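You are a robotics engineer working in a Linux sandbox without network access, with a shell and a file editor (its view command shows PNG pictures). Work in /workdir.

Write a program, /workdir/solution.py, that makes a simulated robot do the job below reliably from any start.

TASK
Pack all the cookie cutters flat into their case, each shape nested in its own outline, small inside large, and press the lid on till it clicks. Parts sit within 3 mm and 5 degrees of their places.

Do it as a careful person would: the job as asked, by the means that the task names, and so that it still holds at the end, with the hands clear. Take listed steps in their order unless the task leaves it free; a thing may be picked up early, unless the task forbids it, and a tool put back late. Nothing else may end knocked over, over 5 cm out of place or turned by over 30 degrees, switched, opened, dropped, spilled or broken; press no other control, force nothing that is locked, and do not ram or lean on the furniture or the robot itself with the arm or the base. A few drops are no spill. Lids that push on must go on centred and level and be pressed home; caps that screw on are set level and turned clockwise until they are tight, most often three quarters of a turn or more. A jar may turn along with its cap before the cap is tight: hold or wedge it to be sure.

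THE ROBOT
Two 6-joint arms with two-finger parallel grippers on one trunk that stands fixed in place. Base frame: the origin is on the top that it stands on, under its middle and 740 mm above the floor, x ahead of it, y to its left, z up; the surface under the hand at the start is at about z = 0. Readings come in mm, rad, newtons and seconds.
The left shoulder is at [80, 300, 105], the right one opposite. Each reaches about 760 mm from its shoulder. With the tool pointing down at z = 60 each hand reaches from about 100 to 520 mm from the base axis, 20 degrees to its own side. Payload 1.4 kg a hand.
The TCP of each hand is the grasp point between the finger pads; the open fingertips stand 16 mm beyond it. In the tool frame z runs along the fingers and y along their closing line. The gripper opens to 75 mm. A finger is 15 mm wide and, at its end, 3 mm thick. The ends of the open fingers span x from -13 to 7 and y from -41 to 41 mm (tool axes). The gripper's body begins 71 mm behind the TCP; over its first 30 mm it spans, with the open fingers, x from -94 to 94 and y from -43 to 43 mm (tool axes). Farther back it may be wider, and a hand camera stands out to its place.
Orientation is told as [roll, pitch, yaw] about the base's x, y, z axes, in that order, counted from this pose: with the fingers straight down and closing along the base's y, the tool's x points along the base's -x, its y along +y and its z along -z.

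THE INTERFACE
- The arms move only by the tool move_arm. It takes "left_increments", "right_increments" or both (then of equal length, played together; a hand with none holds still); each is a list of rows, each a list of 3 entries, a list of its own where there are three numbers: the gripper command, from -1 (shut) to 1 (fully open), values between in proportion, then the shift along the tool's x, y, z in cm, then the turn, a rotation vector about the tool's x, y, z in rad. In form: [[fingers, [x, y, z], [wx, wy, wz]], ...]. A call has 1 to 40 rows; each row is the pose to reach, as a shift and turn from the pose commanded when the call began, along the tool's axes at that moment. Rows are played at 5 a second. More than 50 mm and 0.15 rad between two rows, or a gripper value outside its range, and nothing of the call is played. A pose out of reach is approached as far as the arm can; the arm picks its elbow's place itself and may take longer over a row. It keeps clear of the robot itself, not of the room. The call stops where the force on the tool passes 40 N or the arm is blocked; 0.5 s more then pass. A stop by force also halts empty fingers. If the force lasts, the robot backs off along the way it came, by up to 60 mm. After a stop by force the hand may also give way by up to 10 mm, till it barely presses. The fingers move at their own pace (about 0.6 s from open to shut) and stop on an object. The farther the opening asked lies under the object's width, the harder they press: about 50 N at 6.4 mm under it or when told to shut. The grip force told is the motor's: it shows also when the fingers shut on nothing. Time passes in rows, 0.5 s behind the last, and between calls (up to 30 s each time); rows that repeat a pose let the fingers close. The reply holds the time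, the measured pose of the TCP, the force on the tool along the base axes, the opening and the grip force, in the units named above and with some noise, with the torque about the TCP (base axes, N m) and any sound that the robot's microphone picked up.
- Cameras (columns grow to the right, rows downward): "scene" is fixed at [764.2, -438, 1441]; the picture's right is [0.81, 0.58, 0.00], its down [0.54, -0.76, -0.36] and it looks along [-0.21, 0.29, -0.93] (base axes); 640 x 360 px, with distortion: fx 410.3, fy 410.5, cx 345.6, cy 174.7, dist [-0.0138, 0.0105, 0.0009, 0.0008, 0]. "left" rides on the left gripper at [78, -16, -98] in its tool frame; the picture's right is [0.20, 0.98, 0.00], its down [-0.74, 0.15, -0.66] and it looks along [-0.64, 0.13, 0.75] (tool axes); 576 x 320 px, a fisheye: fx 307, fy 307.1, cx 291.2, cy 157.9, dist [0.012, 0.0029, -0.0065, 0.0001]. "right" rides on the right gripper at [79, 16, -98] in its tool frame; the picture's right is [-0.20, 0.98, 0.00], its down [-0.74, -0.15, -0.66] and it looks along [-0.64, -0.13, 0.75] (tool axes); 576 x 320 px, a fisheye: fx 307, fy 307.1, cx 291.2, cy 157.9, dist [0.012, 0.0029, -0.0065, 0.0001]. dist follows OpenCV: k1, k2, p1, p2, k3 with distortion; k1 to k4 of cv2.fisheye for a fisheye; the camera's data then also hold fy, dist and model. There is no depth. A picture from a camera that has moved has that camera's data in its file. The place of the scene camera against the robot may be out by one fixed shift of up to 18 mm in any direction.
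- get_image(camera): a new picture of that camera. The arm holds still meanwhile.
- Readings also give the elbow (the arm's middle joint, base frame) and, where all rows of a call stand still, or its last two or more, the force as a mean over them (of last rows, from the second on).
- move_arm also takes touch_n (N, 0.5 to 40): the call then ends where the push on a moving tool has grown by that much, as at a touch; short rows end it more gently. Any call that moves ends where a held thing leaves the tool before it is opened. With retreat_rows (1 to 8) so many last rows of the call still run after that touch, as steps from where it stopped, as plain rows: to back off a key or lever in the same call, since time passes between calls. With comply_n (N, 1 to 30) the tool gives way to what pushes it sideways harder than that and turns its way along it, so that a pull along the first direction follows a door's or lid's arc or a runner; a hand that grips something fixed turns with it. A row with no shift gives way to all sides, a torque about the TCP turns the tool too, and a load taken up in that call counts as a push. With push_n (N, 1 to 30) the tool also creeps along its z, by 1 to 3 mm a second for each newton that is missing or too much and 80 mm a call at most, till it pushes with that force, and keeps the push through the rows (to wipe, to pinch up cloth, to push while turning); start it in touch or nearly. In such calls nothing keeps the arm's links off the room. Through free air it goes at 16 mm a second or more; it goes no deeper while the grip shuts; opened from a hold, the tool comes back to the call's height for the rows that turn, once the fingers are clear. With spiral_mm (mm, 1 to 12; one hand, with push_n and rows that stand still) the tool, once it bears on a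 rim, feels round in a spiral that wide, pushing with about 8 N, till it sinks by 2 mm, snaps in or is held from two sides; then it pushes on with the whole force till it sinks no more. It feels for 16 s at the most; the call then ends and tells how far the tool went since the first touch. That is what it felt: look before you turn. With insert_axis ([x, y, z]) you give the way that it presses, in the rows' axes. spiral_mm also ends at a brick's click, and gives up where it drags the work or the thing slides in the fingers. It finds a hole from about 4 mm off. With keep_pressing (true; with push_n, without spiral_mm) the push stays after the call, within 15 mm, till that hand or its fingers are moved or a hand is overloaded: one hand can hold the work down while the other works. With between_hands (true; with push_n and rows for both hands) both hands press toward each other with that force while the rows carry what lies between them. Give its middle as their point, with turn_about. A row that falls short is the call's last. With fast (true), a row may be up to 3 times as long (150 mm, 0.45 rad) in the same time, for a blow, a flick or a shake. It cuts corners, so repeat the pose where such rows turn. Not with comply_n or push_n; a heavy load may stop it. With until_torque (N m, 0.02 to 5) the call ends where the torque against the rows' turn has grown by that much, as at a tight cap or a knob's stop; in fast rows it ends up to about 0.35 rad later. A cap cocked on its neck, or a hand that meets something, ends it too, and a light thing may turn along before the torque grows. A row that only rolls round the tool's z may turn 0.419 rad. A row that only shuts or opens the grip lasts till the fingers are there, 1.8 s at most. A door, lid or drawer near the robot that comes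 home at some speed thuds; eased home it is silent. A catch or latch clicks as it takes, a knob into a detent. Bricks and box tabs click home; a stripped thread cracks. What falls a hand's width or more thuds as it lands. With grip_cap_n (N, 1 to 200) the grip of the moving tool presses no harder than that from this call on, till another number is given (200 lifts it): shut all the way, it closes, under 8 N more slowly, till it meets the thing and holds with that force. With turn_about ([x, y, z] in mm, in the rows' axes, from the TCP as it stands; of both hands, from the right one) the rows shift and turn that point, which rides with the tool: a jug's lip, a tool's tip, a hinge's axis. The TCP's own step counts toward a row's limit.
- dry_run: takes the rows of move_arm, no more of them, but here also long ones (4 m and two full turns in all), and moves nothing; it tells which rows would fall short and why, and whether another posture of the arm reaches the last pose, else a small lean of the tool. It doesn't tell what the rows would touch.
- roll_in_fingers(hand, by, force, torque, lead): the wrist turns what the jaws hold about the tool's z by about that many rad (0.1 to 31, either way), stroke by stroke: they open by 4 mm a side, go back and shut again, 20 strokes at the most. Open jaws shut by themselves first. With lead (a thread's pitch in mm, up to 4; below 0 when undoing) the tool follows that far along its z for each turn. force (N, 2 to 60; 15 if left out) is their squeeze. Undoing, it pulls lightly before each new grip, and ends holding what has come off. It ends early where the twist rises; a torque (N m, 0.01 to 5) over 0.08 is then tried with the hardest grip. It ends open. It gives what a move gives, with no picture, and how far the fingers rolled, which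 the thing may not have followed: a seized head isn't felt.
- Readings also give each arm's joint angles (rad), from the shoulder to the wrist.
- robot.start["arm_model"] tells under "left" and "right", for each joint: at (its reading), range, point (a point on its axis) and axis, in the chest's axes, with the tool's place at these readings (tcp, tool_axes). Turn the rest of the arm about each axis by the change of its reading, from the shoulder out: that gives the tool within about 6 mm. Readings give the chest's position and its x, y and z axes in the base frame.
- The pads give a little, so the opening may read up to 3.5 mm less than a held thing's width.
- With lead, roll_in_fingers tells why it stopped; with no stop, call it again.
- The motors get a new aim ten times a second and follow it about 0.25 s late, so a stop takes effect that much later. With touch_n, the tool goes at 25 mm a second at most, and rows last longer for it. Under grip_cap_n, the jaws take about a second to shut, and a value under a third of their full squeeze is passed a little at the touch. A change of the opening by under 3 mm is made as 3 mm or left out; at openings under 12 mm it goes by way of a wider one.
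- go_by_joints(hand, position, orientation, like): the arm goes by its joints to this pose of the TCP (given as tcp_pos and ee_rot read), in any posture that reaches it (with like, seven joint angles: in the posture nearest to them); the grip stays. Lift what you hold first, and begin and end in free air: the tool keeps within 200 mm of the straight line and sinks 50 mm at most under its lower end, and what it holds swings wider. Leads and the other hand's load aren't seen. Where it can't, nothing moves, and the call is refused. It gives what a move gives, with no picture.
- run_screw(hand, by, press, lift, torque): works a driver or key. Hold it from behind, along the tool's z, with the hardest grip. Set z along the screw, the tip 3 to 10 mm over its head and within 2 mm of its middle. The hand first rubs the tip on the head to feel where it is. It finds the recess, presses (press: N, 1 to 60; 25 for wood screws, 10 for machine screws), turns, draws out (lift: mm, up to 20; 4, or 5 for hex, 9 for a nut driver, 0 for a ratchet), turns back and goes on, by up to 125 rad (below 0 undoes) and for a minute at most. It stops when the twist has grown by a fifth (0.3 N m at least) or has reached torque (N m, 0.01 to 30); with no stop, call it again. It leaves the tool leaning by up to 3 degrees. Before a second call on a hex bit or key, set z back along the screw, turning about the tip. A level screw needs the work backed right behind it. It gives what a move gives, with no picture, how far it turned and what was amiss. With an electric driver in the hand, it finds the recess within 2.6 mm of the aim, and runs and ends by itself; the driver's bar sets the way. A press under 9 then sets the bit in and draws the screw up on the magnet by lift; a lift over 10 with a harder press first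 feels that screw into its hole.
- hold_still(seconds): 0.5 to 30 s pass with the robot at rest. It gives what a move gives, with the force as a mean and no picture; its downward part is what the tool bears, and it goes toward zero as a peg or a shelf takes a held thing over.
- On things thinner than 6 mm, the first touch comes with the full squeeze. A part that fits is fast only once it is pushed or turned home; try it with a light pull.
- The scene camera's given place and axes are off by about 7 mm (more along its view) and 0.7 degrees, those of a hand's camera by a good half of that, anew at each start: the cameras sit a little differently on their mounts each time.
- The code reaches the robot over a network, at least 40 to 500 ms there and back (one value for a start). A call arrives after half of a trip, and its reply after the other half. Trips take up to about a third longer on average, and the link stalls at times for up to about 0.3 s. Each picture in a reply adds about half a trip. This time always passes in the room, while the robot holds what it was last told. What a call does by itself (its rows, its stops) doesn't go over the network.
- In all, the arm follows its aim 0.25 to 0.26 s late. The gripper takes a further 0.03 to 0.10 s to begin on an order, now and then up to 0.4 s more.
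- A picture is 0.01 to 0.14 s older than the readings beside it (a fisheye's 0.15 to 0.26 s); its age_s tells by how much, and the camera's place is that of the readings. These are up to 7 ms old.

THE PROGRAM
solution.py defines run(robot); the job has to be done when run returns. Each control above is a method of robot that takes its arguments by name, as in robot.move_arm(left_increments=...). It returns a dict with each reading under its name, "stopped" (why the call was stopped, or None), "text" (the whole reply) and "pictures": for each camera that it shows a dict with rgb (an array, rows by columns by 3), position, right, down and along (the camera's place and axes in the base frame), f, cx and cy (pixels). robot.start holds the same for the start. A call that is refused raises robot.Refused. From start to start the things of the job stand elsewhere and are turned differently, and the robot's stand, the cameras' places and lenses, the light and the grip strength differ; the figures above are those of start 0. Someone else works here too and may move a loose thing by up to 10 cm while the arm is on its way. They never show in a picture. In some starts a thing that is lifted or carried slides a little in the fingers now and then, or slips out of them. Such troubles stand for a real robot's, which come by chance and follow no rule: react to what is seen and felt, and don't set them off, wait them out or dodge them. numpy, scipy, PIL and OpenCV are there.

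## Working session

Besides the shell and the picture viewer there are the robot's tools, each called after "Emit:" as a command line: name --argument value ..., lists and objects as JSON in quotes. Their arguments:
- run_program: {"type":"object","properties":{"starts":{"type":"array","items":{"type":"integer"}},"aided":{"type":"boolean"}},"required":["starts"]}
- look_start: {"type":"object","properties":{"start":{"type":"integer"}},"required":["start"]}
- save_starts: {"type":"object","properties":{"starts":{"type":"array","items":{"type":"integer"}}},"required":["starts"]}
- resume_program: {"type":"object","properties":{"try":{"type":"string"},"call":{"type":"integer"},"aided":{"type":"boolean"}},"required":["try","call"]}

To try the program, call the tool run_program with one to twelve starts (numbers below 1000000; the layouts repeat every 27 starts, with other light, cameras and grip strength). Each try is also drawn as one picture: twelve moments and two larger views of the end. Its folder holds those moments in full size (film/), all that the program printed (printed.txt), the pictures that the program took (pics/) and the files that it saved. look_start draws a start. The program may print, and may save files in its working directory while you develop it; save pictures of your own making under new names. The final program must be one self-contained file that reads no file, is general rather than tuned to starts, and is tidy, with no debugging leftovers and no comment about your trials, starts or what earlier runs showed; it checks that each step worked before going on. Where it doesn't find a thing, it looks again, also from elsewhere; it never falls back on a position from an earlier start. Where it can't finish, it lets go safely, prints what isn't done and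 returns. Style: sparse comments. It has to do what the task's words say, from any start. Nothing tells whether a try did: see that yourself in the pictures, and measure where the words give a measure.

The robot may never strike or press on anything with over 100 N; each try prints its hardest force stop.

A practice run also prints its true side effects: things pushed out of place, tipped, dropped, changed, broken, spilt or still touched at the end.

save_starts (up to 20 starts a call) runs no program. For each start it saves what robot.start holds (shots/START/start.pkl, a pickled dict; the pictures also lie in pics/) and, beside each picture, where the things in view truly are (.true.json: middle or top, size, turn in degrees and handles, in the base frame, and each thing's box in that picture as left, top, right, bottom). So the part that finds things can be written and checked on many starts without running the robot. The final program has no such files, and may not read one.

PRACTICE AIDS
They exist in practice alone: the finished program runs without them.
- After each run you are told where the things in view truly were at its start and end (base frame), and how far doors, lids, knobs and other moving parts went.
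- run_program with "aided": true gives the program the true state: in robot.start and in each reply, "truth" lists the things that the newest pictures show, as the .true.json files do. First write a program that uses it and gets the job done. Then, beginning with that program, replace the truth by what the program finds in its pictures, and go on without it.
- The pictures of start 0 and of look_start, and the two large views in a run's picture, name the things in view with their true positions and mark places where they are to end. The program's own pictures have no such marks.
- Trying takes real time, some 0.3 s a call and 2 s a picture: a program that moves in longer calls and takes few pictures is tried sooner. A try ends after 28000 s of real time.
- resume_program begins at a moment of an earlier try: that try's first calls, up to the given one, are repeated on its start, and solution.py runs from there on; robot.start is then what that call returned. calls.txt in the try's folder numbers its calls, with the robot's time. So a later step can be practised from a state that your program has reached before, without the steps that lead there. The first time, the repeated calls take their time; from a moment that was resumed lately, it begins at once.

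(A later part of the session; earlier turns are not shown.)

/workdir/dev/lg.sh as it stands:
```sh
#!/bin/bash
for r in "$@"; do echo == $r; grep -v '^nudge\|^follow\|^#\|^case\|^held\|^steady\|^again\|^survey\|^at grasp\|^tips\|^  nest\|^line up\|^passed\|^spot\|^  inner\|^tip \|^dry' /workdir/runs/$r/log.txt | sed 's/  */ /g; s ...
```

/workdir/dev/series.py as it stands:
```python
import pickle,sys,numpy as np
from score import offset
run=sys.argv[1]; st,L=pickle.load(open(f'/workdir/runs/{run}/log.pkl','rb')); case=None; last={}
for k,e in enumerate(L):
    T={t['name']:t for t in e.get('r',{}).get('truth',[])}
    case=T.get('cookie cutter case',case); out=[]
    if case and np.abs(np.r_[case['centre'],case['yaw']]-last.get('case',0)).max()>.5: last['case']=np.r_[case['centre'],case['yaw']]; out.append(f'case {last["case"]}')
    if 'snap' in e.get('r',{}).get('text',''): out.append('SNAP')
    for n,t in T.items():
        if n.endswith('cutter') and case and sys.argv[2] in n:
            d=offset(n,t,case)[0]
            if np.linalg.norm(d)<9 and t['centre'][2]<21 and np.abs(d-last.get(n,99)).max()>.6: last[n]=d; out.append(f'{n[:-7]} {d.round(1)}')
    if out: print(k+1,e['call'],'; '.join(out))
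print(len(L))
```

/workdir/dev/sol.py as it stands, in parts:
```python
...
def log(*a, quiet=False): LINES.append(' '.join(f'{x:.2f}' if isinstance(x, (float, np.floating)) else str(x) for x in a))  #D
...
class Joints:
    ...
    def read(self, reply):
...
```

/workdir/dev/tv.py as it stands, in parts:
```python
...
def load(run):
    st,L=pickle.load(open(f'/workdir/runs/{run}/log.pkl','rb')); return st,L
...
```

```bash
cd /workdir && cat > /tmp/q.py <<'E'
import pickle,sys,numpy as np
np.set_printoptions(precision=3,suppress=True,linewidth=200)
st,L=pickle.load(open(f'/workdir/runs/{sys.argv[1]}/log.pkl','rb'))
side=sys.argv[4] if len(sys.argv)>4 else 'right'
print(np.array(st['arm_model'][side]['range']).T)
for i in range(int(sys.argv[2]),int(sys.argv[3])):
    e=L[i]
    if 'r' not in e: print(i+1,e['call'],'REFUSED',e['refused'][:150]); continue
    r=e['r']
    if e['call']=='dry_run': print(i+1,'dry',r['text'][:150].replace('\n',' ')); continue
    if e['call']=='get_image':
        t=[x for x in r.get('truth',[]) if 'lid' in x['name'] or 'case' in x['name']]
        print(i+1,'img',e['kw'],[(x['name'][-4:],x['centre'],x['yaw'],x.get('tilt')) for x in t]); continue
    n=len(e['kw'].get(side+'_increments',[]))
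    print(i+1,e['call'],n,np.array(r[side+'_joint angles'])[[0,1,3,4,5,6]],r[side+'_tcp_pos'],r[side+'_force'],r[side+'_wrist_torque'],r['stopped'])
E
python3 /tmp/q.py 042_start60 1046 1072
```

```text
[[-2.583 -1.536  0.     0.035 -1.536  0.035 -2.059]
 [ 3.019  2.059  0.     3.054  1.536  3.107  2.059]]
1047 move_arm 3 [1.21  0.906 0.834 1.36  1.543 1.415] [185.9, 168.4, 46.9] [0.3, 2.2, 0.8] [0.05, 0.0, 0.03] None
1048 move_arm 3 [1.21  0.906 0.841 1.36  1.543 1.401] [185.1, 166.1, 45.1] [0.1, -1.1, 0.2] [0.04, -0.06, -0.01] None
1049 move_arm 3 [1.208 0.906 0.85  1.36  1.543 1.403] [184.8, 164.4, 42.7] [-0.7, -0.3, 0.0] [0.03, -0.03, 0.0] None
1050 move_arm 1 [1.21  0.906 0.85  1.36  1.543 1.403] [184.6, 164.4, 42.7] [-0.2, -0.5, -0.1] [-0.03, 0.02, 0.01] None
1051 move_arm 6 [1.208 0.794 0.853 1.381 1.543 1.403] [184.9, 163.1, 93.2] [2.4, 8.0, 0.7] [0.07, 0.03, 0.01] None
1052 img {'camera': 'right'} [(' lid', [190.0, 159.0, 70.0], 58.0, 5), ('case', [500.0, -80.0, 18.0], 0.0, 0)]
1053 dry every row is in reach
1054 move_arm 13 [0.457 0.127 1.836 1.164 1.548 1.682] [318.0, -119.9, 89.2] [4.6, 1.5, -0.9] [-0.01, 0.05, 0.02] None
1055 go_by_joints 0 [0.457 0.129 1.838 1.164 1.548 1.682] [317.9, -120.0, 88.7] [0.6, -0.2, -0.7] [0.0, 0.0, -0.03] None
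1056 img {'camera': 'right'} [(' lid', [318.0, -124.0, 71.0], -1.0, 0), ('case', [500.0, -80.0, 18.0], 0.0, 0)]
1057 dry every row is in reach
1058 move_arm 24 [0.394 1.016 0.408 1.496 1.574 1.597] [534.5, -56.0, 104.8] [0.9, 0.4, 1.2] [0.04, -0.03, -0.05] None
1059 move_arm 4 [0.394 1.04  0.389 1.485 1.576 1.595] [539.6, -54.1, 98.4] [-8.5, -3.0, -0.8] [-0.06, -0.07, -0.08] None
1060 go_by_joints 0 [0.394 1.051 0.365 1.489 1.576 1.595] [541.6, -52.9, 99.7] [4.4, 1.5, 4.1] [-0.19, 0.5, 0.12] None
1061 img {'camera': 'right'} [(' lid', [541.0, -54.0, 74.0], -3.0, 12), ('case', [500.0, -80.0, 18.0], 0.0, 0)]
1062 move_arm 16 [0.38  1.056 0.401 1.487 1.515 1.527] [533.4, -53.4, 89.0] [-10.2, -4.8, 1.7] [-0.15, -0.06, -0.14] None
1063 move_arm 3 [0.379 1.042 0.401 1.489 1.518 1.527] [534.1, -54.9, 95.8] [-3.0, -0.8, -1.5] [0.11, -0.18, -0.01] None
1064 move_arm 3 [0.38  1.037 0.386 1.489 1.529 1.534] [536.5, -55.2, 102.6] [-4.0, -1.9, -2.2] [0.13, -0.3, 0.0] None
1065 move_arm 3 [0.38  1.038 0.384 1.491 1.536 1.534] [537.0, -55.4, 102.0] [0.9, 0.1, -1.2] [0.11, -0.19, -0.01] None
1066 move_arm 3 [0.38  1.035 0.368 1.487 1.538 1.534] [539.3, -54.6, 108.2] [-5.6, -3.2, -2.4] [0.17, -0.27, 0.02] None
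1067 move_arm 3 [0.379 1.014 0.457 1.499 1.538 1.531] [526.0, -61.8, 93.2] [0.3, -0.2, -2.2] [0.0, 0.06, -0.02] None
1068 move_arm 4 [0.377 1.018 0.49  1.504 1.538 1.529] [520.0, -64.5, 82.5] [-1.1, -0.9, -2.7] [0.11, -0.14, 0.03] None
1069 move_arm 3 [0.375 0.998 0.534 1.497 1.532 1.527] [514.8, -66.5, 80.3] [5.1, 2.6, 2.6] [-0.01, 0.03, -0.02] None
1070 move_arm 3 [0.374 0.981 0.567 1.492 1.531 1.524] [512.1, -68.9, 79.8] [3.7, 1.7, 1.5] [0.03, -0.06, 0.01] None
1071 move_arm 24 [0.372 1.03  0.471 1.499 1.534 1.522] [524.7, -65.5, 81.9] [-8.1, -2.3, -2.5] [0.02, -0.11, -0.1] None
1072 move_arm 24 [0.37  1.061 0.405 1.491 1.525 1.51 ] [534.6, -60.6, 84.0] [-4.7, 0.5, 3.3] [0.04, -0.19, -0.12] None
```

```bash
cd /workdir && cat dev/pics.py | head -30; python3 dev/pics.py 042_start60 /tmp/a.png 1051 1056 1061 1096 1132 1194
```

```text
"""pics.py RUN out n1 n2 ...: contact sheet of the pictures of those calls, with truth of a name"""
import pickle,sys,cv2,numpy as np
run,out=sys.argv[1:3]; ns=[int(a) for a in sys.argv[3:] if a.isdigit()]; name=[a for a in sys.argv[3:] if not a.isdigit()]
st,L=pickle.load(open(f'/workdir/runs/{run}/log.pkl','rb')); ims=[]
for n in ns:
    r=L[n-1]['r']
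    for c,p in r['pictures'].items():
        im=cv2.imdecode(p['rgb'],1)[...,::-1].copy(); im=cv2.resize(im,(576,320))
        cv2.putText(im,str(n),(5,20),0,.7,(255,255,255),2); ims.append(im)
    for t in r.get('truth',[]):
        if name and name[0] in t['name']: print(n,t['name'],t['centre'],t['yaw'],t['tilt'])
while len(ims)%2: ims.append(ims[0]*0)
cv2.imwrite(out,np.vstack([np.hstack(ims[k:k+2]) for k in range(0,len(ims),2)]))
```

```bash
cd /workdir && grep -n "TROUBLE" runs/042_start105/log.txt | head -12; n=$(grep -n "pick medium heart" runs/042_start105/log.txt | head -1 | cut -d: -f1); sed -n "$n,+150p" runs/042_start105/log.txt | grep -v "^follow\|^tip \|^case\|^steady" | sed 's/  */ /g' | cut -c1-170 | head -120
```

```text
1147:TROUBLE the tiny round cutter is not on its seat
1368:TROUBLE the medium heart cutter does not show in its pocket
1381:TROUBLE the medium heart cutter does not show in its pocket
1425:TROUBLE the medium heart cutter does not show in its pocket
1785:TROUBLE a medium cutter was not found
1829:TROUBLE there is no clear way to the medium heart cutter
1959:TROUBLE the arm was stopped
2103:TROUBLE the arm could not be folded
2132:TROUBLE the arm could not be folded
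2161:TROUBLE the arm could not be folded
2189:TROUBLE the arm could not be folded
2217:TROUBLE the arm could not be folded
pick medium heart cutter [ 536.2 -468.6 0.1] cost 1.83 q [-413.5 976. 785.6 1418. 23.2 1793.2] tilt 0.00 60.76
#328 right
again 0.94 117 [ 0.4 1.5 0.5 -20.3 -4.4 2.3]
#330 right
again 0.96 114 [ 0.2 -0.1 0.1 -18. -5.2 2. ]
at grasp [ 1.6 0.5 -0.7 6.8 0.3 2.9]
nudge [ 0. 0. 0. -4.5 2.7 5.1] [ 0.2 1.5 -3.6 -4.3 1.7 5.1] [ 0. 0. 0. 16. 9.2 21.5]
at grasp [ 0.1 -1. -0.5 2.5 5.5 -2.3]
take medium heart cutter 44.76 43.90 [ 0.2 -0.9 -0.3]
#334 right
held 0.88 106 [-0.9 0.7 0.5 -1.6 -3.3 -3.4]
#338 right
held 0.87 103 [ 0.3 -0.4 0.5 -11.3 -4.4 4.7]
 nest 2 True 0.77 0.76 43 [ 0.2 -1.8 -0.2 -6.6 -1.7 18.8]
line up 21.00 17.01 [ 0.3 0.6 11.1 2.8 -30.5 -11.5] 5.43
nudge [ 0. 26. 0. -2.6 0. 0. ] [-2. 30.8 -0.2 -8. -1.5 -0.1] [ 0. 21.8 0. 16.2 0. 0. ]
nudge [0. 0. 0. 4. 2. 0.] [ 0.1 3.8 -0.3 0.9 -0.3 -0.3] [ 0. 0. 0. 10.8 10.6 0. ]
nudge [ 0. 0. 0. 0. 2.2 -11.8] [ 1.9 -0. -0.4 -0.6 4.2 -12.9] [ 0. 0. 0. 0. 14.1 15.8]
nudge [ 0. 0. 0. 2.9 -1.8 9.4] [ 4.8 -0.1 0.2 3.8 -3.7 15.9] [ 0. 0. 0. 14.8 18.5 21.6]
nudge [ 0. -3.4 0. 0. 5.6 0. ] [ 0.4 -5.4 0.7 -1.6 8.2 0.2] [ 0. 25.9 0. 0. 11.2 0. ]
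#345 right
 nest 2 False 0.58 0.59 26 [ 0. -1.7 -0.2 -2.2 2.8 14.1]
line up 21.00 6.28 [-0.6 0.3 0.3 19.6 -7. 5.1] 1.66
nudge [ 0. 0. 0. 0. -3.4 -4.4] [ 0.9 -0.2 -0.2 1.7 -5.8 -1.4] [ 0. 0. 0. 0. 15.6 14.7]
nudge [0. 0. 0. 0. 3.1 4. ] [-1.4 -0.1 0.2 0.1 1.6 6.9] [ 0. 0. 0. 0. 7.3 15.6]
nudge [0. 0. 0. 0. 1.6 0. ] [-0.7 0.1 -0. -0.2 1.4 -0.3] [0. 0. 0. 0. 9.7 0. ]
nudge [ 0. 0. 0. 0. 0. -2.6] [ 0. 0.1 0.6 -1. 0. -3.1] [ 0. 0. 0. 0. 0. 17.7]
#350 right
 nest 2 False 0.62 0.60 28 [ 0.1 -1.8 -0.2 -3. 2.6 17.6]
line up 21.00 6.38 [-0.2 -0.3 0.4 17.7 -9.7 2.3] 1.24
nudge [ 0. 30.9 0. -8.8 0. 0. ] [-2.6 35. -1.4 -7.3 0.2 -0.2] [ 0. 18.2 0. 10.2 0. 0. ]
nudge [ 0. 30.9 0. -8.8 0. 0. ] [ 0.4 33. -0.4 -11.7 -0.6 -0.1] [ 0. 15.1 0. 12.1 0. 0. ]
nudge [ 0. 10.8 0. -3.1 0. 0. ] [ 2.1 4. -0.1 -2. -0. 0.1] [ 0. 15.1 0. 12.1 0. 0. ]
#354 right
held 0.84 84 [ -0. -0.2 -0. -10.8 -2.9 3.4]
 nest 2 False 0.59 0.57 32 [ 0.4 -1.7 -0.1 1.9 -2.6 13. ]
passed 22.00 [ -1.3 -1.1 18.4 24.7 -22.9 -0.1]
SHEPHERD small heart cutter [ 0.2 -1.8]
#355 right
held 0.84 85 [-0. -0.1 0.1 -3.5 4.3 2.8]
line up 6.00 12.52 [ -1.4 -4.3 6.5 26.4 -47.9 24.2] 9.23
nudge [ 0. -27.7 28.9 -11.5 14.6 18.9] [ 2.1 -33.3 18.3 -10.7 13.8 19.8] [ 0. 24.4 12.9 12.1 10.1 12.7]
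nudge [ 0. -10.4 21.7 -8.8 0. 0. ] [ 0.2 -13.5 17.6 -6.7 -0.3 -0.7] [ 0. 20.1 17.9 13.3 0. 0. ]
nudge [ 0. 10.7 0. 0. 0. 0. ] [-4.5 7.3 -0.4 1.2 -0.6 -0.1] [ 0. 15.1 0. 0. 0. 0. ]
nudge [0. 0. 0. 0. 1.9 0. ] [-0.7 0.6 0.2 -0.2 2.8 0.6] [ 0. 0. 0. 0. 11.3 0. ]
#360 right
held 0.82 79 [ 0.1 0.5 -0.6 0.8 -8.3 -2. ]
line up 6.00 7.63 [ -0.1 0.7 1.7 31.6 -29. 2.8] 2.61
nudge [ 0. -4.9 0. 0. -3.1 0. ] [ 2.5 -8.6 -0. -1. -2.9 -0.1] [ 0. 17.8 0. 0. 11.8 0. ]
nudge [0. 6.1 0. 0. 0. 0. ] [ 1.2 3.1 -0.2 0.9 0.2 -0.2] [ 0. 17.6 0. 0. 0. 0. ]
nudge [ 0. 0. 0. 0. 0. -2.8] [-3.3 0.1 0.2 -0.5 -0.4 -5.2] [ 0. 0. 0. 0. 0. 17.2]
#364 right
held 0.80 77 [ 0.1 0.1 0. 10.2 -8.5 -10.1]
line up 6.00 8.44 [ 0.2 0.2 2.5 36.4 -34.4 -0.4] 2.80
nudge [ 0. -4.1 0. 0. 0. 0. ] [-1.6 -7. 0.1 -0.2 0.2 -0.3] [ 0. 15. 0. 0. 0. 0.]
nudge [ 0. 0. 0. 0. 0. -5.7] [ 0.3 0.2 0. 0.1 -0.2 -6.9] [ 0. 0. 0. 0. 0. 14.8]
#368 right
line up 6.00 9.12 [ -0.1 0.1 3.2 33.1 -28.8 7.1] 2.67
#369 right
line up 1.50 13.63 [ -0.3 0.9 7.7 32.7 -28.5 7.2] 4.45
nudge [ 0. 0. 18.2 -22.2 -4.5 6. ] [ -0.8 -1.9 5.6 -14.9 -3.7 5.3] [ 0. 0. 20.1 16.2 12.2 11.7]
nudge [ 0. 0. 18.4 -14. 0. 0. ] [ 2.5 -1.5 3.1 -0.1 -1.9 -0.6] [ 0. 0. 25.1 21.2 0. 0. ]
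nudge [ 0. 0. 16.6 -15.2 0. 0. ] [-0.2 -6.4 9. 1.6 -9.8 0.2] [ 0. 0. 30.1 26.2 0. 0. ]
nudge [ 0. 13.2 0. -9.9 10.5 0. ] [ 2.8 10.2 -4.5 0.8 1.5 0.3] [ 0. 19.9 0. 31.2 9.9 0. ]
nudge [ 0. 10. 0. -7.4 9.1 0. ] [ 9.4 11.2 -2.7 -11. 2.6 4.8] [ 0. 22.2 0. 36.2 14.9 0. ]
#375 right
held 0.78 78 [-0.2 -0.3 0.2 -8.9 11.4 9.3]
line up 1.50 9.91 [ -0.1 -3.6 3.9 15. -20.1 15.8] 6.86
nudge [ 0. 8.8 0. 5.4 14.9 8.2] [13.7 9.6 -0. 7.1 24.8 21.7] [ 0. 21.4 0. 13.6 19.9 12.4]
nudge [0. 0. 0. 0. 0. 8.2] [ 1.7 -0.3 0.4 0.7 0.7 10.1] [0. 0. 0. 0. 0. 6.4]
nudge [ 0. -3.7 0. 0. 0. 0. ] [-0.1 -2.8 -0.2 -0.4 -0. -0. ] [ 0. 12.8 0. 0. 0. 0. ]
nudge [ 0. 0. 0. 0. 0. -2.7] [-1.7 -0.1 0.1 0.2 0.6 -1.2] [ 0. 0. 0. 0. 0. 13.7]
#380 right
line up 1.50 8.25 [ -0.2 -0.4 2.3 43.5 -16. 0.4] 2.67
nudge [ 0. 0. 0. 0. 0. -8.1] [ 0.8 0.3 -0.1 -0.2 0.1 -5.8] [ 0. 0. 0. 0. 0. 15.2]
nudge [ 0. 0. 0. 0. 0. -3.5] [-0.8 -0.6 0. 0.2 0.1 -5.2] [ 0. 0. 0. 0. 0. 17.5]
#384 right
line up 1.50 8.24 [ 0.2 -0.1 2.3 43.6 -16.2 12. ] 2.64
nudge [ 0. 30.5 0. -10.5 0. 0. ] [ 1.4 33.5 -0.9 -18.6 0.4 -0.7] [ 0. 20.7 0. 31.4 0. 0. ]
#386 right
held 0.81 80 [-0.1 -0.2 0.3 -3.9 6.4 4.6]
passed 2.50 [-1.7 -1.7 5.8 30.4 -4.7 10.3]
#387 right
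held 0.81 80 [-0. 0. -0. 0.4 0.8 -0.1]
line up 1.50 4.63 [ -1.8 -1.9 -0. 40.2 -16.9 15.5] 5.27
nudge [-18.3 -10.1 0. 13.1 -7.9 -6.6] [-29. -7. 0.1 16.2 -8. -11.7] [ 5. 13.5 0. 11.2 13.5 15.8]
nudge [ 0. -9.5 0. 0. -7.8 0. ] [-5.4 -6.8 0.3 0.5 -9.3 -1.8] [ 0. 15.9 0. 0. 13.3 0. ]
nudge [ 0. 0. 0. -2.5 -2.7 -6.2] [-3.2 0.1 -0.2 -8.9 -0.1 -8.1] [ 0. 0. 0. 25.4 11.2 10.7]
nudge [ 0. 0. 0. 6.7 -5. 0. ] [-0. 1.3 -0. 4.1 -5.4 -0.2] [ 0. 0. 0. 7.1 15.1 0. ]
#392 right
line up 1.50 7.15 [ -0.2 -0. 1.2 26.1 -38.1 3.1] 2.40
nudge [ 0. 30.3 0. -10.6 0. 0. ] [ -1.4 33.1 -0.8 -17.1 0. -0.2] [ 0. 18.5 0. 19.4 0. 0. ]
#394 right
held 0.83 82 [-0. 0.3 -0.3 2. -4.7 -3.8]
passed 2.50 [ -2.1 -1.1 4.3 17.2 -24.2 2.2]
nudge [ 0. -18.4 0. 6.2 0. 0. ] [ 1.3 -14.2 0.2 3.2 0.3 0.3] [ 0. 17.9 0. 10.5 0. 0. ]
#396 right
held 0.87 86 [ 0. -0.1 0.1 -1.1 3.2 0.3]
line up 1.50 4.34 [ -2.5 -0.7 -0.2 23.8 -35.2 -2.7] 5.19
nudge [ 0. -12.9 0. 11.7 -3.7 -10.9] [ -2.4 -11. 1.6 13.8 -5.3 -9.3] [ 0. 21.1 0. 14.6 14.5 8.8]
nudge [ 0. -11.5 0. 0. 0. 0. ] [ 0.3 -15.3 -0.3 -0.3 -0.2 -0. ] [ 0. 22.5 0. 0. 0. 0. ]
nudge [0. 5.1 0. 0. 0. 0. ] [ 0.7 3.4 0.2 -0.1 0.1 -0.4] [ 0. 16.4 0. 0. 0. 0. ]
#400 right
line up 1.50 7.23 [ -0.1 -0. 1.3 21.3 -38.9 6.6] 2.32
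nudge [ 0. 30.4 0. -10.6 0. 0. ] [ -0.9 31.6 -1.3 -11.8 0.3 0.5] [ 0. 17.7 0. 13.4 0. 0. ]
nudge [ 0. 30.4 0. -10.6 0. 0. ] [ -2.7 20.6 -0.4 -12.6 1.7 0. ] [ 0. 16.7 0. 11.8 0. 0. ]
#403 right
held 0.85 78 [-0.1 0.4 -0.1 15.7 3.8 -4.6]
passed 2.50 [ -2.7 -0.8 2. 20.3 -33.2 5.5]
nudge [ 0. -34.1 0. 11.7 0. 0. ] [ 0.1 -40.1 0.8 12.5 1.4 -0.3] [ 0. 19.7 0. 11.8 0. 0. ]
LOW trouble [-2.8 -0.2 7. 0. -0. 0. ]
#407 right
```

```bash
cd /workdir && python3 dev/series.py 042_start105 heart 2>&1 | head -60 | cut -c1-200; n=$(grep -n "^#407 " runs/042_start105/log.txt | head -1 | cut -d: -f1); sed -n "$n,+8p" runs/042_start105/log.txt | cut -c1-150;  sed -n '1290,1430p' runs/042_start105/log.txt | grep -v "^follow\|^tip \|^case\|^steady\|^nudge" | sed 's/  */ /g' | cut -c1-150
```

```text
1 go_by_joints case [ 269. -297.   18.  135.]
169 move_arm small heart [ 1.  -1.8]
356 move_arm small heart [-1.2 -1.1]
357 move_arm small heart [-0.5 -0.4]
393 move_arm small heart [-3.3 -0.4]
401 move_arm small heart [-1.8 -0.4]
402 move_arm small heart [-2.6  0.3]
405 move_arm medium heart [-1.9 -1.1]
775 move_arm small heart [-3.3 -1.8]
776 move_arm small heart [-4.  -3.9]
778 move_arm small heart [-1.8 -1.8]
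779 move_arm small heart [-0.4 -0.4]
789 move_arm small heart [-1.8 -1.8]
1544
#407 right
tip 1.07 [ 0.3 -0.4] True [ 0.3  0.5 -0.4]
tip 1.08 [ 0.4 -0.4] True [ 0.1  0.4 -0.4]
case 0.64 183 [-0.3  0.6 -0.5  1.5  2.7  0.5]
CHECK medium heart cutter 0.92 0.92 [-2.4 -1.1] [-2.5 -1.  -0.6 -5.3 -7.7]
  inner [2.5 0.9 2.7 0. ]
#408 scene
survey 0 0 0 0 1 1 [15.6  0. ]
follow [  0.3  -8.9  14.8 -16.5  -0.9   5.3] [-1  1 -1 -1 -1 -1]
line up 4.00 6.11 [ 0.5 0.4 0.1 -21.6 57.3 -0.4] 2.14
#739 right
passed 5.00 [ -0.1 -0.5 1.5 -31.1 65.6 -0. ]
#742 right
CHECK large round cutter 0.74 0.75 [-0.1 0.6] [ 0.4 0.5 -1.1 -61.6 -14.2]
 inner [1.1 0. 2.3 0. 1. 0. 0.6 0. ]
#743 scene
survey 0 0 [15.4 0.7]
#747 right
spot 0 [ 438. -192.] 0.00 heart 0.98 155
pick large heart cutter [ 435.2 -192. -0.2] cost 1.03 q [ 291.6 674.1 1326.5 1183.5 14.4 -208.7] tilt 0.00 67.76
#751 right
again 0.90 137 [-0.8 -0.4 0.3 -1.8 9.2 3.1]
#753 right
again 0.93 138 [ 0.2 -0.5 0.6 -2. 7.3 0. ]
at grasp [ 0.6 -0.2 -2.6 -5.7 -5.9 -1.3]
at grasp [ 0.4 -0.2 -0.6 -6.7 -6.4 -5.6]
take large heart cutter 51.76 50.90 [ 0.3 -0.1 -0.5]
#758 right
held 0.93 139 [-0.4 0.1 0.5 14.2 15.6 3.6]
#762 right
held 0.88 131 [ 0.1 -0.4 0.4 -12. -3. 1.5]
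 nest 1 True 0.86 0.82 44 [-2.5 -1.2 -0.2 -1.1 0.1 -0.2]
line up 21.00 14.42 [ 2.6 1. 8.6 8.6 -38.1 1.9] 6.72
#769 right
held 0.89 132 [ 0.1 0.1 0. 2.7 -2.8 1.1]
 nest 1 False 0.75 0.74 46 [-2.4 -1.1 -0.3 -2.9 1.7 2.2]
line up 21.00 7.46 [ -1.1 -0.8 1.5 6.5 -11.4 2.5] 2.67
#773 right
held 0.92 137 [ 0. -0. 0.1 1.2 -2.2 -1.5]
 nest 1 False 0.77 0.66 46 [-2.3 -1.1 -0.2 -3.9 0.4 3.1]
line up 21.00 7.27 [ -0. -0. 1.3 8.5 -16.6 13.9] 1.28
#777 right
 nest 1 False 0.38 0.09 19 [-3.5 -0.6 -0. 0.5 0. 97.9]
passed 22.00 [ -3.7 -4. 19.1 5.2 -24.8 13.3]
#780 right
 nest 1 True 0.23 0.08 18 [ -2.1 0.4 0. 1.6 2.5 131. ]
TROUBLE the medium heart cutter does not show in its pocket
#782 right
#783 scene
survey 0 [15.1 0.7]
#787 right
#791 right
held 0.85 127 [ 0. -0.1 0. -2.8 3.6 1.1]
 nest 1 True 0.37 0.10 28 [ 3.4 5.8 -0.1 4.8 2.7 10.3]
TROUBLE the medium heart cutter does not show in its pocket
#793 right
held 0.85 127 [-0. 0. -0. 0.1 -0.1 -0.7]
#795 scene
survey 0 [15.1 0.7]
#799 right
aside [ 393.8 -481.7] 1 0.00 0.00
#804 right
held 0.90 134 [-0.2 0.3 -0.4 7.6 4.8 -1.7]
put down [-0.1 -0.1 -0.2 1.3 3.1 4.7]
#812 right
CHECK medium heart cutter 0.26 0.15 [ 7.1 -0.9] [ -0.6 -2. 1.3 -75.7 54.8]
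 inner [2.4 1.3 nan nan]
#816 right
CHECK medium heart cutter 0.24 0.14 [7.7 0.8] [ -2.3 -2.7 -0.2 -39.9 -8.9]
 inner [2.3 1.4 nan nan]
#820 right
CHECK medium heart cutter 0.36 0.22 [5.1 4.7] [ 2.4 0.8 0.4 56. -93.3]
 inner [2.5 1.8 nan nan]
#824 right
CHECK medium heart cutter 0.21 0.30 [6.5 3.7] [ -3.2 -2.6 1.4 -65.5 129. ]
 inner [nan nan nan nan]
TROUBLE the medium heart cutter does not show in its pocket
#828 scene
survey 0 0he 1 1 [15.1 0.7]
#832 right
```

```bash
cd /workdir && n=$(grep -n "^#769 " runs/042_start105/log.txt | head -1 | cut -d: -f1); sed -n "$n,+32p" runs/042_start105/log.txt | sed 's/  */ /g' | cut -c1-170; python3 /tmp/q.py 042_start105 768 781 | cut -c1-200; python3 dev/pics.py 042_start105 /tmp/a.png 773 777 780 791 812 820 medium\ heart
```

```text
#769 right
case 0.71 181 [-0.1 0.3 0.1 -1. 3.7 0.4]
held 0.89 132 [ 0.1 0.1 0. 2.7 -2.8 1.1]
 nest 1 False 0.75 0.74 46 [-2.4 -1.1 -0.3 -2.9 1.7 2.2]
line up 21.00 7.46 [ -1.1 -0.8 1.5 6.5 -11.4 2.5] 2.67
nudge [0. 0. 0. 4.9 0. 0. ] [-3.8 0.1 0.5 9. -0.5 0.1] [ 0. 0. 0. 25.8 0. 0. ]
nudge [ 0. 0. 0. -4.5 0. 0. ] [ 0. 2. 0.1 -7.5 -0.1 -0. ] [0. 0. 0. 8.4 0. 0. ]
nudge [ 0. 0. 0. 0. 0. -11.3] [ 1.5 0. -0. -0. 0.1 -11.5] [ 0. 0. 0. 0. 0. 15.8]
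#773 right
case 0.66 162 [-0.4 0. -0.1 -0.4 2.1 -2.2]
held 0.92 137 [ 0. -0. 0.1 1.2 -2.2 -1.5]
 nest 1 False 0.77 0.66 46 [-2.3 -1.1 -0.2 -3.9 0.4 3.1]
line up 21.00 7.27 [ -0. -0. 1.3 8.5 -16.6 13.9] 1.28
nudge [ 0. 30.7 0. -8.7 0. 0. ] [ 2.2 29.9 -0.7 -4.1 0.7 -0.7] [ 0. 34.1 0. 4.4 0. 0. ]
nudge [ 0. 30.7 0. -8.7 0. 0. ] [ 0.6 28.1 -1.3 -11.5 -3.6 0. ] [ 0. 34.7 0. 9.4 0. 0. ]
nudge [ 0. 28.6 0. -8.1 0. 0. ] [ -2.7 21.3 -2.7 -17.8 -5.6 -1.7] [ 0. 34.7 0. 9.4 0. 0. ]
#777 right
case 0.68 168 [ 0.7 0.3 -0.2 -0.8 -1.1 1.3]
steady 0.77 0.78
 nest 1 False 0.38 0.09 19 [-3.5 -0.6 -0. 0.5 0. 97.9]
passed 22.00 [ -3.7 -4. 19.1 5.2 -24.8 13.3]
nudge [ 0. -51. 0. 13.7 0. 0. ] [ -1.5 -49.2 1.7 17.7 0.2 1.7] [ 0. 28.3 0. 20.4 0. 0. ]
follow [ 0. -1.3 -2.4 3.8 -1.4 -7. ] [ 0 -1 -1 1 1 1]
#780 right
case 0.65 161 [-0.3 0.2 -0.1 1.9 6.2 -0.3]
steady 0.75 0.76
 nest 1 True 0.23 0.08 18 [ -2.1 0.4 0. 1.6 2.5 131. ]
TROUBLE the medium heart cutter does not show in its pocket
#782 right
steady 0.78 0.77
#783 scene
survey 0 [15.1 0.7]
follow [-0.1 -5.1 2.8 3.2 -0. -0.5] [ 1 1 -1 1 1 -1]
[[-2.583 -1.536  0.     0.035 -1.536  0.035 -2.059]
 [ 3.019  2.059  0.     3.054  1.536  3.107  2.059]]
769 img {'camera': 'right'} [(' lid', [-115.0, -159.0, 21.0], 165.0, 0), ('case', [269.0, -297.0, 18.0], 135.0, 0)]
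770 move_arm 3 [-0.264 -0.461  2.431  1.204  1.576  1.347] [200.6, -294.3, 61.3] [-0.3, 0.2, -0.3] [0.0, 0.04, 0.0] None
771 move_arm 3 [-0.264 -0.459  2.431  1.196  1.576  1.347] [202.2, -294.7, 61.0] [-0.1, 1.1, 0.5] [-0.04, 0.0, -0.01] None
772 move_arm 3 [-0.262 -0.459  2.431  1.196  1.576  1.335] [201.7, -294.5, 61.0] [0.4, -0.2, -0.2] [0.01, 0.02, 0.0] None
773 img {'camera': 'right'} [(' lid', [-115.0, -159.0, 21.0], 165.0, 0), ('case', [269.0, -297.0, 18.0], 135.0, 0)]
774 move_arm 3 [-0.26  -0.429  2.431  1.192  1.576  1.335] [201.5, -294.4, 57.7] [1.2, -1.4, -0.4] [0.02, -0.03, 0.0] None
775 move_arm 3 [-0.26  -0.401  2.429  1.18   1.573  1.335] [203.3, -294.0, 54.6] [0.3, -0.8, 1.3] [0.02, -0.04, 0.01] None
776 move_arm 3 [-0.262 -0.38   2.426  1.162  1.567  1.333] [207.3, -294.6, 52.4] [-0.2, -0.5, 0.7] [0.03, -0.07, -0.02] None
777 img {'camera': 'right'} [(' lid', [-115.0, -159.0, 21.0], 165.0, 0), ('case', [269.0, -297.0, 18.0], 135.0, 0)]
778 move_arm 3 [-0.264 -0.429  2.428  1.18   1.567  1.335] [205.2, -294.2, 58.3] [-1.2, 0.5, 0.3] [0.03, 0.06, -0.02] None
779 move_arm 6 [-0.265 -0.456  2.356  1.283  1.574  1.342] [201.6, -294.7, 79.7] [0.3, 1.7, -2.1] [0.02, -0.07, 0.0] None
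780 img {'camera': 'right'} [(' lid', [-115.0, -159.0, 21.0], 165.0, 0), ('case', [269.0, -297.0, 18.0], 135.0, 0)]
781 move_arm 1 [-0.265 -0.456  2.356  1.283  1.574  1.342] [201.6, -294.8, 79.9] [0.3, 1.3, -1.9] [0.03, -0.04, 0.04] None
773 medium heart cutter [207.0, -298.0, 19.0] 135.0 0
777 medium heart cutter [210.0, -298.0, 22.0] 135.0 10
780 medium heart cutter [203.0, -298.0, 45.0] 134.0 17
791 medium heart cutter [193.0, -293.0, 33.0] 142.0 34
812 medium heart cutter [193.0, -293.0, 33.0] 142.0 34
820 medium heart cutter [193.0, -293.0, 33.0] 142.0 34
```

View /tmp/a.png

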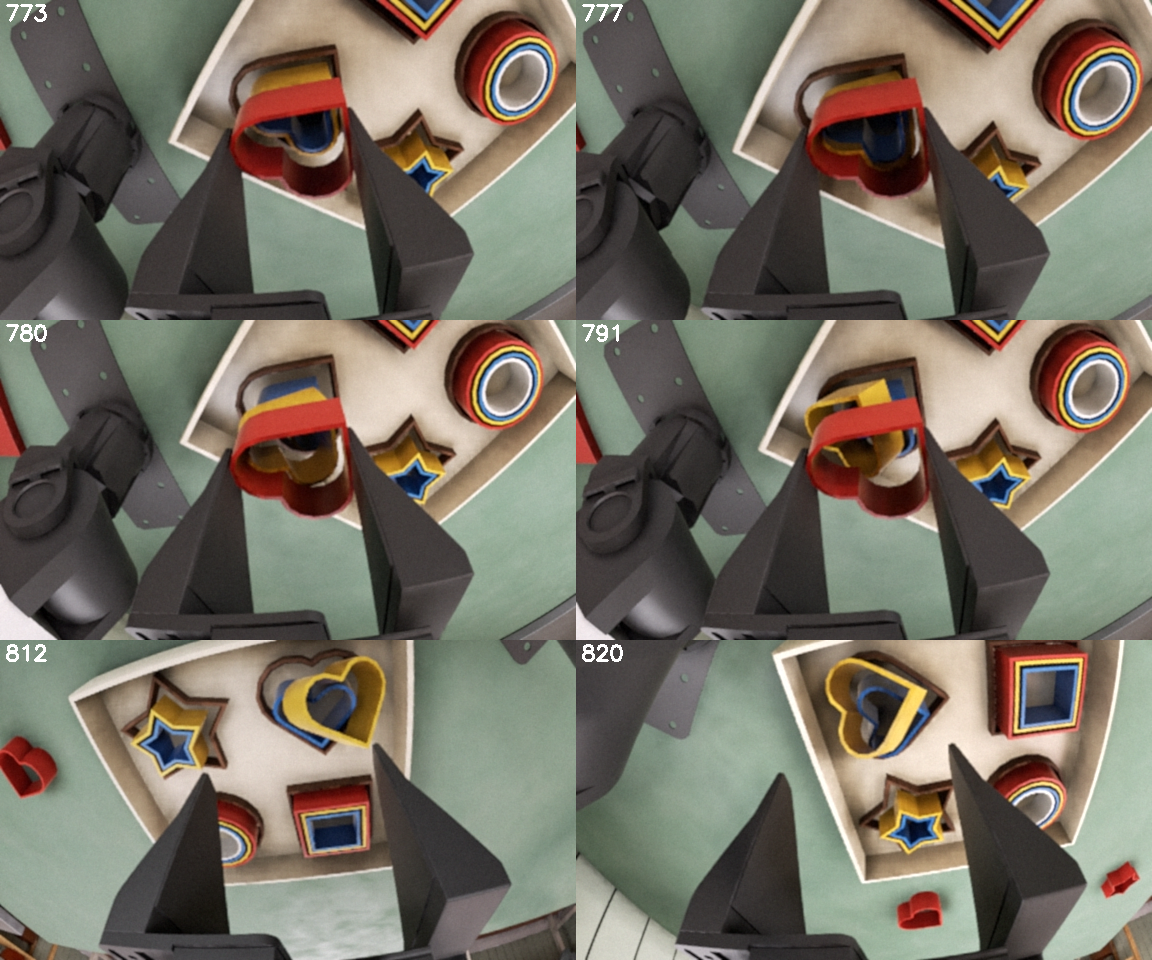

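```bash
cd /workdir && sed -n '1425,1470p' runs/042_start105/log.txt | grep -v "^follow\|^tip \|^case\|^steady\|^nudge" | sed 's/  */ /g' | cut -c1-150; echo ....; sed -n '1780,2110p' runs/042_start105/log.txt | grep -v "^tip \|^steady\|^nudge" | sed 's/  */ /g; s/^STOP.*stops so far/STOP/' | cut -c1-190 | awk '!/^dry/ || ++n<12' | head -120
```

```text
TROUBLE the medium heart cutter does not show in its pocket
#828 scene
survey 0 0he 1 1 [15.1 0.7]
#832 right
spot 1 [ 215.9 -297.9] 0.00 None 0 0
spot 1 [ 215.9 -297.9] 13.00 heart 0.55 46
#836 right
spot 1 [ 215.9 -297.9] 0.00 None 0 0
spot 1 [ 215.9 -297.9] 13.00 heart 0.54 50
#840 right
spot 1 [ 215.9 -297.9] 0.00 None 0 0
spot 1 [ 215.9 -297.9] 13.00 heart 0.51 63
PHANTOM medium yellow cutter [ 215.9 -297.9]
#841 scene
survey 0 0he 1 [15.1 0.7]
#846 right
spot 1 [-312. 123.] 0.00 None 0 0
#850 right
spot 1 [-312. 123.] 0.00 None 0 0
#855 right
spot 1 [-312. 123.] 0.00 None 0 0
PHANTOM medium yellow cutter [-312. 123.]
#856 scene
survey 0 0he 0 [15.1 0.7]
#862 right
....
spot 1 [ 624. -552.] 0.00 None 0 0
#1105 scene
survey 0 0he 0 [15.1 0.7]
TROUBLE a medium cutter was not found
#1106 scene
survey 0 0he 0 [15.1 0.7]
follow [ -8.7 4.3 -3.4 -18. -2.9 -6.8] [ 1 -1 1 1 1 -1]
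#1110 right
spot 1 [ 277.1 -296.7] 0.00 None 0 0
spot 1 [ 277.1 -296.7] 13.00 heart 0.50 50
#1111 scene
survey 0 0he 0 [15.1 0.7]
follow [ 6.5 0.8 -1.8 -6.8 5. 0.4] [ 1 -1 1 1 0 -1]
#1115 right
spot 1 [ -72. -204.] 0.00 None 0 0
spot 1 [ -72. -204.] 13.00 None 0 0
#1116 scene
survey 0 0he 0 [15.1 0.7]
dry right hand would fall short: row 22, 23, 24 (row 22: the arm would meet the robot's body; short by 6.0 mm and 0.087 rad; no clear posture reaches the last pose from here; it does with th
follow [ 7.6 5.3 -5.5 -8.2 -1. -0.1] [-1 1 1 -1 -1 1]
#1122 right
spot 1 [ 102. -378.] 0.00 None 0 0
spot 1 [ 102. -378.] 13.00 None 0 0
#1123 scene
survey 0 0he 0 [15.1 0.7]
follow [ 2.8 -4.3 11.1 -10. -2.9 2.7] [ 1 -1 1 -1 -1 -1]
#1128 right
spot 1 [-72. -30.] 0.00 None 0 0
spot 1 [-72. -30.] 13.00 None 0 0
#1129 scene
survey 0 0he 0 [15.1 0.7]
follow [ -3. 2.9 9.7 -13.4 4.2 -10.1] [-1 1 -1 1 1 -1]
#1133 right
spot 1 [ 276. -378.] 0.00 None 0 0
spot 1 [ 276. -378.] 13.00 heart 0.81 44
#1134 scene
survey 0 0he 0 1he 1 [15.1 0.7]
TROUBLE there is no clear way to the medium heart cutter
#1135 scene
survey 0 0he 0 1 1 [15.1 0.7]
follow [-1.4 0.8 -0.6 -7.9 -9.7 0.8] [ 1 1 1 -1 0 1]
#1139 right
spot 1 [ 208.8 -292.7] 0.00 None 0 0
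spot 1 [ 208.8 -292.7] 13.00 heart 0.52 53
follow [-1.4 1. -0.9 -2.9 0.7 0.6] [ 0 0 0 1 1 -1]
#1143 right
spot 1 [ 208.8 -292.7] 0.00 None 0 0
spot 1 [ 208.8 -292.7] 13.00 heart 0.53 46
dry right hand would fall short: row 7 (row 7: the arm would meet the robot's body; short by 2.0 mm and 0.087 rad; another posture of the arm reaches the last pose)
follow [-6.9 -2.5 1.8 -1.7 2.9 -4.3] [ 1 -1 1 1 0 1]
#1148 right
spot 1 [ 208.8 -292.7] 0.00 None 0 0
spot 1 [ 208.8 -292.7] 13.00 heart 0.42 46
PHANTOM medium yellow cutter [ 208.8 -292.7]
#1149 scene
survey 0 0he 0 1 [15.1 0.7]
follow [ 7.1 -13.7 10.2 -0.9 -1.4 -0.4] [ 1 1 1 -1 1 -1]
#1154 right
spot 1 [-312. 123.] 0.00 None 0 0
follow [ 5.1 -13.2 0.1 0.5 -1.7 0.9] [-1 1 1 -1 0 0]
#1158 right
spot 1 [-312. 123.] 0.00 None 0 0
follow [ 7. -10.9 -1.9 2.2 1.1 1.6] [-1 1 -1 1 -1 1]
#1163 right
spot 1 [-312. 123.] 0.00 None 0 0
PHANTOM medium yellow cutter [-312. 123.]
#1164 scene
survey 0 0he 0 [15.1 0.7]
follow [ 4.6 -8. 8.9 -2.2 3.6 -3.3] [ 1 -1 -1 1 1 1]
#1170 right
spot 1 [ 277.1 -296.7] 0.00 None 0 0
spot 1 [ 277.1 -296.7] 13.00 heart 0.56 68
#1171 scene
survey 0 0he 0 [15.1 0.7]
follow [-5.6 -3.8 -4.6 -3.9 -2.5 -2. ] [ 1 1 1 -1 -1 -1]
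#1176 right
spot 1 [ -72. -204.] 0.00 None 0 0
spot 1 [ -72. -204.] 13.00 None 0 0
#1177 scene
survey 0 0he 0 [15.1 0.7]
follow [ 0.8 1.3 -4.1 0.5 -5.8 -5.6] [-1 -1 1 -1 1 1]
#1181 right
spot 1 [-72. -30.] 0.00 None 0 0
spot 1 [-72. -30.] 13.00 None 0 0
#1182 scene
survey 0 0he 0 [15.1 0.7]
follow [-6.1 -6.3 12.6 -8. -2.6 -3.6] [ 1 1 -1 1 -1 -1]
#1186 right
spot 1 [-246. -204.] 0.00 None 0 0
spot 1 [-246. -204.] 13.00 None 0 0
#1187 scene
survey 0 0he 0 [15.1 0.7]
follow [ 5.2 0.4 -1. -3.2 18.5 1.3] [-1 -1 1 1 1 1]
#1192 right
spot 1 [ 276. -378.] 0.00 None 0 0
spot 1 [ 276. -378.] 13.00 heart 0.57 69
#1193 scene
survey 0 0he 0 [15.1 0.7]
follow [ 4.8 -5.7 12.4 -3. 1.5 -0.3] [ 1 1 -1 -1 1 1]
#1199 right
spot 1 [-246. -30.] 0.00 None 0 0
spot 1 [-246. -30.] 13.00 None 0 0
#1200 scene
survey 0 0he 0 [15.1 0.7]
follow [ 0.2 1.7 5.6 -4.4 2. 0.4] [ 1 -1 -1 1 1 1]
#1206 right
spot 1 [ 276. -204.] 0.00 None 0 0
spot 1 [ 276. -204.] 13.00 heart 0.49 42
#1207 scene
survey 0 0he 0 [15.1 0.7]
follow [ 5.8 -4.3 10.5 -7.7 -1.1 4.2] [ 1 1 -1 1 -1 1]
#1213 right
spot 1 [-420. -204.] 0.00 None 0 0
#1214 scene
survey 0 0he 0 [15.1 0.7]
dry right hand would fall short: row 33, 34, 35 (row 33: the arm would meet the robot's body; short by 29.0 mm and 0.07 rad; no clear posture reaches the last pose from here; it does with th
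dry right hand would fall short: row 22, 23 (row 22: the arm would meet the robot's body; short by 11.0 mm and 0.017 rad; no clear posture reaches the last pose from here; it does with the t
follow [ 5.5 -2. 5.7 -1.8 -2.6 0.7] [ 1 1 1 -1 -1 -1]
#1221 right
spot 1 [102. 318.] 0.00 None 0 0
```

```bash
cd /workdir && cat > dev/t93.py <<'E'
import re,glob,sys,numpy as np
np.set_printoptions(precision=1,suppress=True,linewidth=200)
def nums(s): return [float(x) for x in re.findall(r'-?\d+\.?\d*',s)]
for run in sys.argv[1:]:
    L=open(f'/workdir/runs/{run}/log.txt').read().split('\n'); name=''; nud=[]
    for l in L:
        if l.startswith('take'): name=' '.join(l.split()[1:3])
        if l.startswith('line up'): nud=[]; lu=nums(l)
        if l.startswith('nudge'): nud.append(nums(l))
        if l.startswith('passed'):
            p=nums(l)
            if nud and abs(nud[0][3])>.5:
                print(run[4:],name,'rim',p[0],'from',np.array(lu[2:4]),'to',np.array(p[1:4]),'|',' '.join(f'{n[1]:.0f}>{n[7]:.0f},{n[3]:.0f}>{n[9]:.0f}({n[15]:.0f})' for n in nud))
E
python3 dev/t93.py 042_start105 042_start69 | cut -c1-190 | head -70
```

```text
start105 small star rim 2.5 from [-0.1  0.3] to [1.5 2.5 4.5] | 19>18,-7>-14(18)
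start105 small star rim 2.5 from [0.1 0.1] to [0.7 0.9 0.7] | 19>18,-7>-12(13) 14>13,-5>-4(7)
start105 small square rim 2.5 from [-0.4 -0.4] to [-0.8 -0.2  1.8] | 18>13,-6>-7(4) 18>16,-6>-2(3) 6>-0,-2>1(3) 6>2,-2>0(3)
start105 small heart rim 2.5 from [ 0.6 -0.2] to [-0.2 -1.4  1.7] | 31>26,-11>-13(10) 31>30,-11>-12(8) 12>5,-4>-1(8)
start105 medium star rim 22.0 from [ 0.2 -0.4] to [ 0.4 -0.  18.5] | 19>23,-6>-9(11) 19>17,-6>-3(6)
start105 medium star rim 2.5 from [0.1 0.1] to [1.1 1.6 6.6] | 18>15,-6>-12(19)
start105 medium star rim 2.5 from [0.3 0.2] to [ 0.2 -0.   1.5] | 18>20,-6>-5(14) 18>17,-6>-4(16)
start105 medium heart rim 22.0 from [-0.2 -0.3] to [-1.3 -1.1 18.4] | 31>35,-9>-7(10) 31>33,-9>-12(12) 11>4,-3>-2(12)
start105 medium heart rim 2.5 from [ 0.2 -0.1] to [-1.7 -1.7  5.8] | 30>34,-10>-19(31)
start105 medium heart rim 2.5 from [-0.2 -0. ] to [-2.1 -1.1  4.3] | 30>33,-11>-17(19)
start105 medium heart rim 2.5 from [-0.1 -0. ] to [-2.7 -0.8  2. ] | 30>32,-11>-12(13) 30>21,-11>-13(12)
start105 medium square rim 22.0 from [-0.3  0.1] to [-0.7 -1.  18.2] | 20>20,-6>-6(13) 20>12,-6>-4(12) 20>16,-6>-7(12)
start105 medium square rim 2.5 from [ 0.1 -0. ] to [-0.6 -1.   2.4] | 20>22,-7>-8(14) 20>19,-7>-8(12) 9>-0,-3>-0(12) 9>0,-3>0(12) 9>0,-3>0(12)
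start105 medium square rim 2.5 from [-0.1 -0.5] to [-0.3 -1.   2.3] | 20>21,-7>-7(11) 20>15,-7>-5(10) 9>-0,-3>0(10) 9>1,-3>0(10) 8>-0,-3>-0(10)
start105 medium square rim 2.5 from [-0.   0.1] to [-0.2 -0.1  2.3] | 20>18,-7>-6(10) 20>18,-7>-7(11) 8>0,-3>-0(11) 8>0,-3>0(11) 8>0,-3>-0(11)
start105 large square rim 22.0 from [0.1 0.3] to [ 1.1 -0.4 19. ] | 18>12,-5>-7(11) 18>26,-5>-5(9) 12>9,-3>-5(9)
start105 large square rim 5.0 from [0.1 0. ] to [ 0.4 -0.1  2.5] | 18>14,-6>-10(12) 18>19,-6>-4(7) 18>12,-6>-2(7) 8>3,-3>4(7) 9>1,-3>1(7)
start105 large heart rim 22.0 from [-0. -0.] to [-3.7 -4.  19.1] | 31>30,-9>-4(4) 31>28,-9>-12(9) 29>21,-8>-18(9)
start69 tiny round rim 2.5 from [0.1 0. ] to [1.4 1.5 0.6] | 16>18,-6>-4(4) 9>10,-4>-2(7)
start69 small star rim 2.5 from [0.1 0.2] to [-0.2 -0.1  0.9] | 22>21,-8>-11(10) 9>7,-3>-1(6)
start69 small square rim 2.5 from [-0.2 -0.1] to [0.2 0.6 0.3] | 21>17,-7>-9(9) 18>19,-6>-3(7)
start69 small round rim 22.0 from [0.2 0. ] to [-0.4 -0.9 18.5] | 17>14,-5>-4(7) 17>16,-5>-4(9)
start69 small round rim 2.5 from [0.3 0.1] to [-0.2 -0.6  1.5] | 17>16,-6>-3(10) 15>9,-5>-6(14)
start69 small heart rim 2.5 from [-0.5 -0.2] to [-0.   0.1 -0.7] | 41>38,-14>-15(11) 40>38,-14>-14(11)
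start69 medium round rim 22.0 from [-0.1  0. ] to [-0.3 -0.3 17.6] | 17>22,-5>-5(14) 17>12,-5>-6(14) 6>4,-2>-1(14)
start69 medium round rim 2.5 from [0.1 0.3] to [0.4 0.8 1.2] | 17>8,-6>-8(11) 17>17,-6>-6(8)
start69 medium square rim 22.0 from [-0.   0.1] to [ 0.7  1.8 17.6] | 24>25,-7>-4(8) 24>28,-7>-4(11)
start69 medium square rim 2.5 from [ 0.2 -0.1] to [ 0.3 -0.   1.7] | 23>24,-8>-9(15) 23>14,-8>-4(14) 7>-0,-2>-1(14)
start69 medium star rim 22.0 from [-0.4  0.4] to [ 1.4 -1.9 16.9] | 24>25,-7>-6(10) 24>26,-7>-2(11)
start69 medium star rim 2.5 from [-0.2  0. ] to [-0.1 -0.2  1.4] | 23>24,-8>-10(15) 23>23,-8>-9(13)
start69 medium heart rim 22.0 from [ 0.3 -0.3] to [ 0.9  0.6 17.4] | 42>43,-12>-16(12) 42>45,-12>-11(7)
start69 medium heart rim 2.5 from [-0.  -0.4] to [ 0.5 -0.4 -0.5] | 42>46,-14>-20(19) 36>32,-12>-12(13)
start69 large square rim 22.0 from [0.1 0.2] to [-0.1  0.1 19. ] | 21>26,-6>-5(12) 21>17,-6>-9(14)
start69 large square rim 5.0 from [ 0.  -0.2] to [-1.   0.3  3.3] | 20>17,-7>-8(15) 20>28,-7>-6(14)
start69 large square rim 5.0 from [ 0.4 -0. ] to [-0.   0.3  2.5] | 20>26,-7>-7(14) 20>18,-7>-8(14) 11>0,-4>-1(14) 9>0,-3>-0(14) 9>-0,-3>0(14)
start69 large round rim 22.0 from [0.1 0.4] to [ 0.4  0.4 18.2] | 17>13,-5>-8(16) 17>20,-5>-4(12) 6>2,-2>-1(12)
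start69 large round rim 5.0 from [0. 0.] to [ 0.6 -0.6  1.1] | 17>10,-6>-8(16) 17>15,-6>-2(12) 17>12,-6>-2(12)
start69 large heart rim 22.0 from [ 0.3 -0. ] to [ 0.2 -0.3 19.9] | 41>43,-11>-12(11) 41>36,-11>-5(10) 41>40,-11>-13(10)
start69 large heart rim 5.0 from [-0.2 -0.1] to [1.2 0.6 0.7] | 40>45,-14>-16(10) 40>42,-14>-13(6)
start69 large star rim 22.0 from [-0.5 -0.1] to [-1.  -0.9 17. ] | 25>23,-7>-11(16) 25>24,-7>-4(11)
start69 large star rim 5.0 from [-0.2  0.3] to [-0.5 -1.4  2.6] | 24>25,-8>-4(5) 24>23,-8>-9(10)
```

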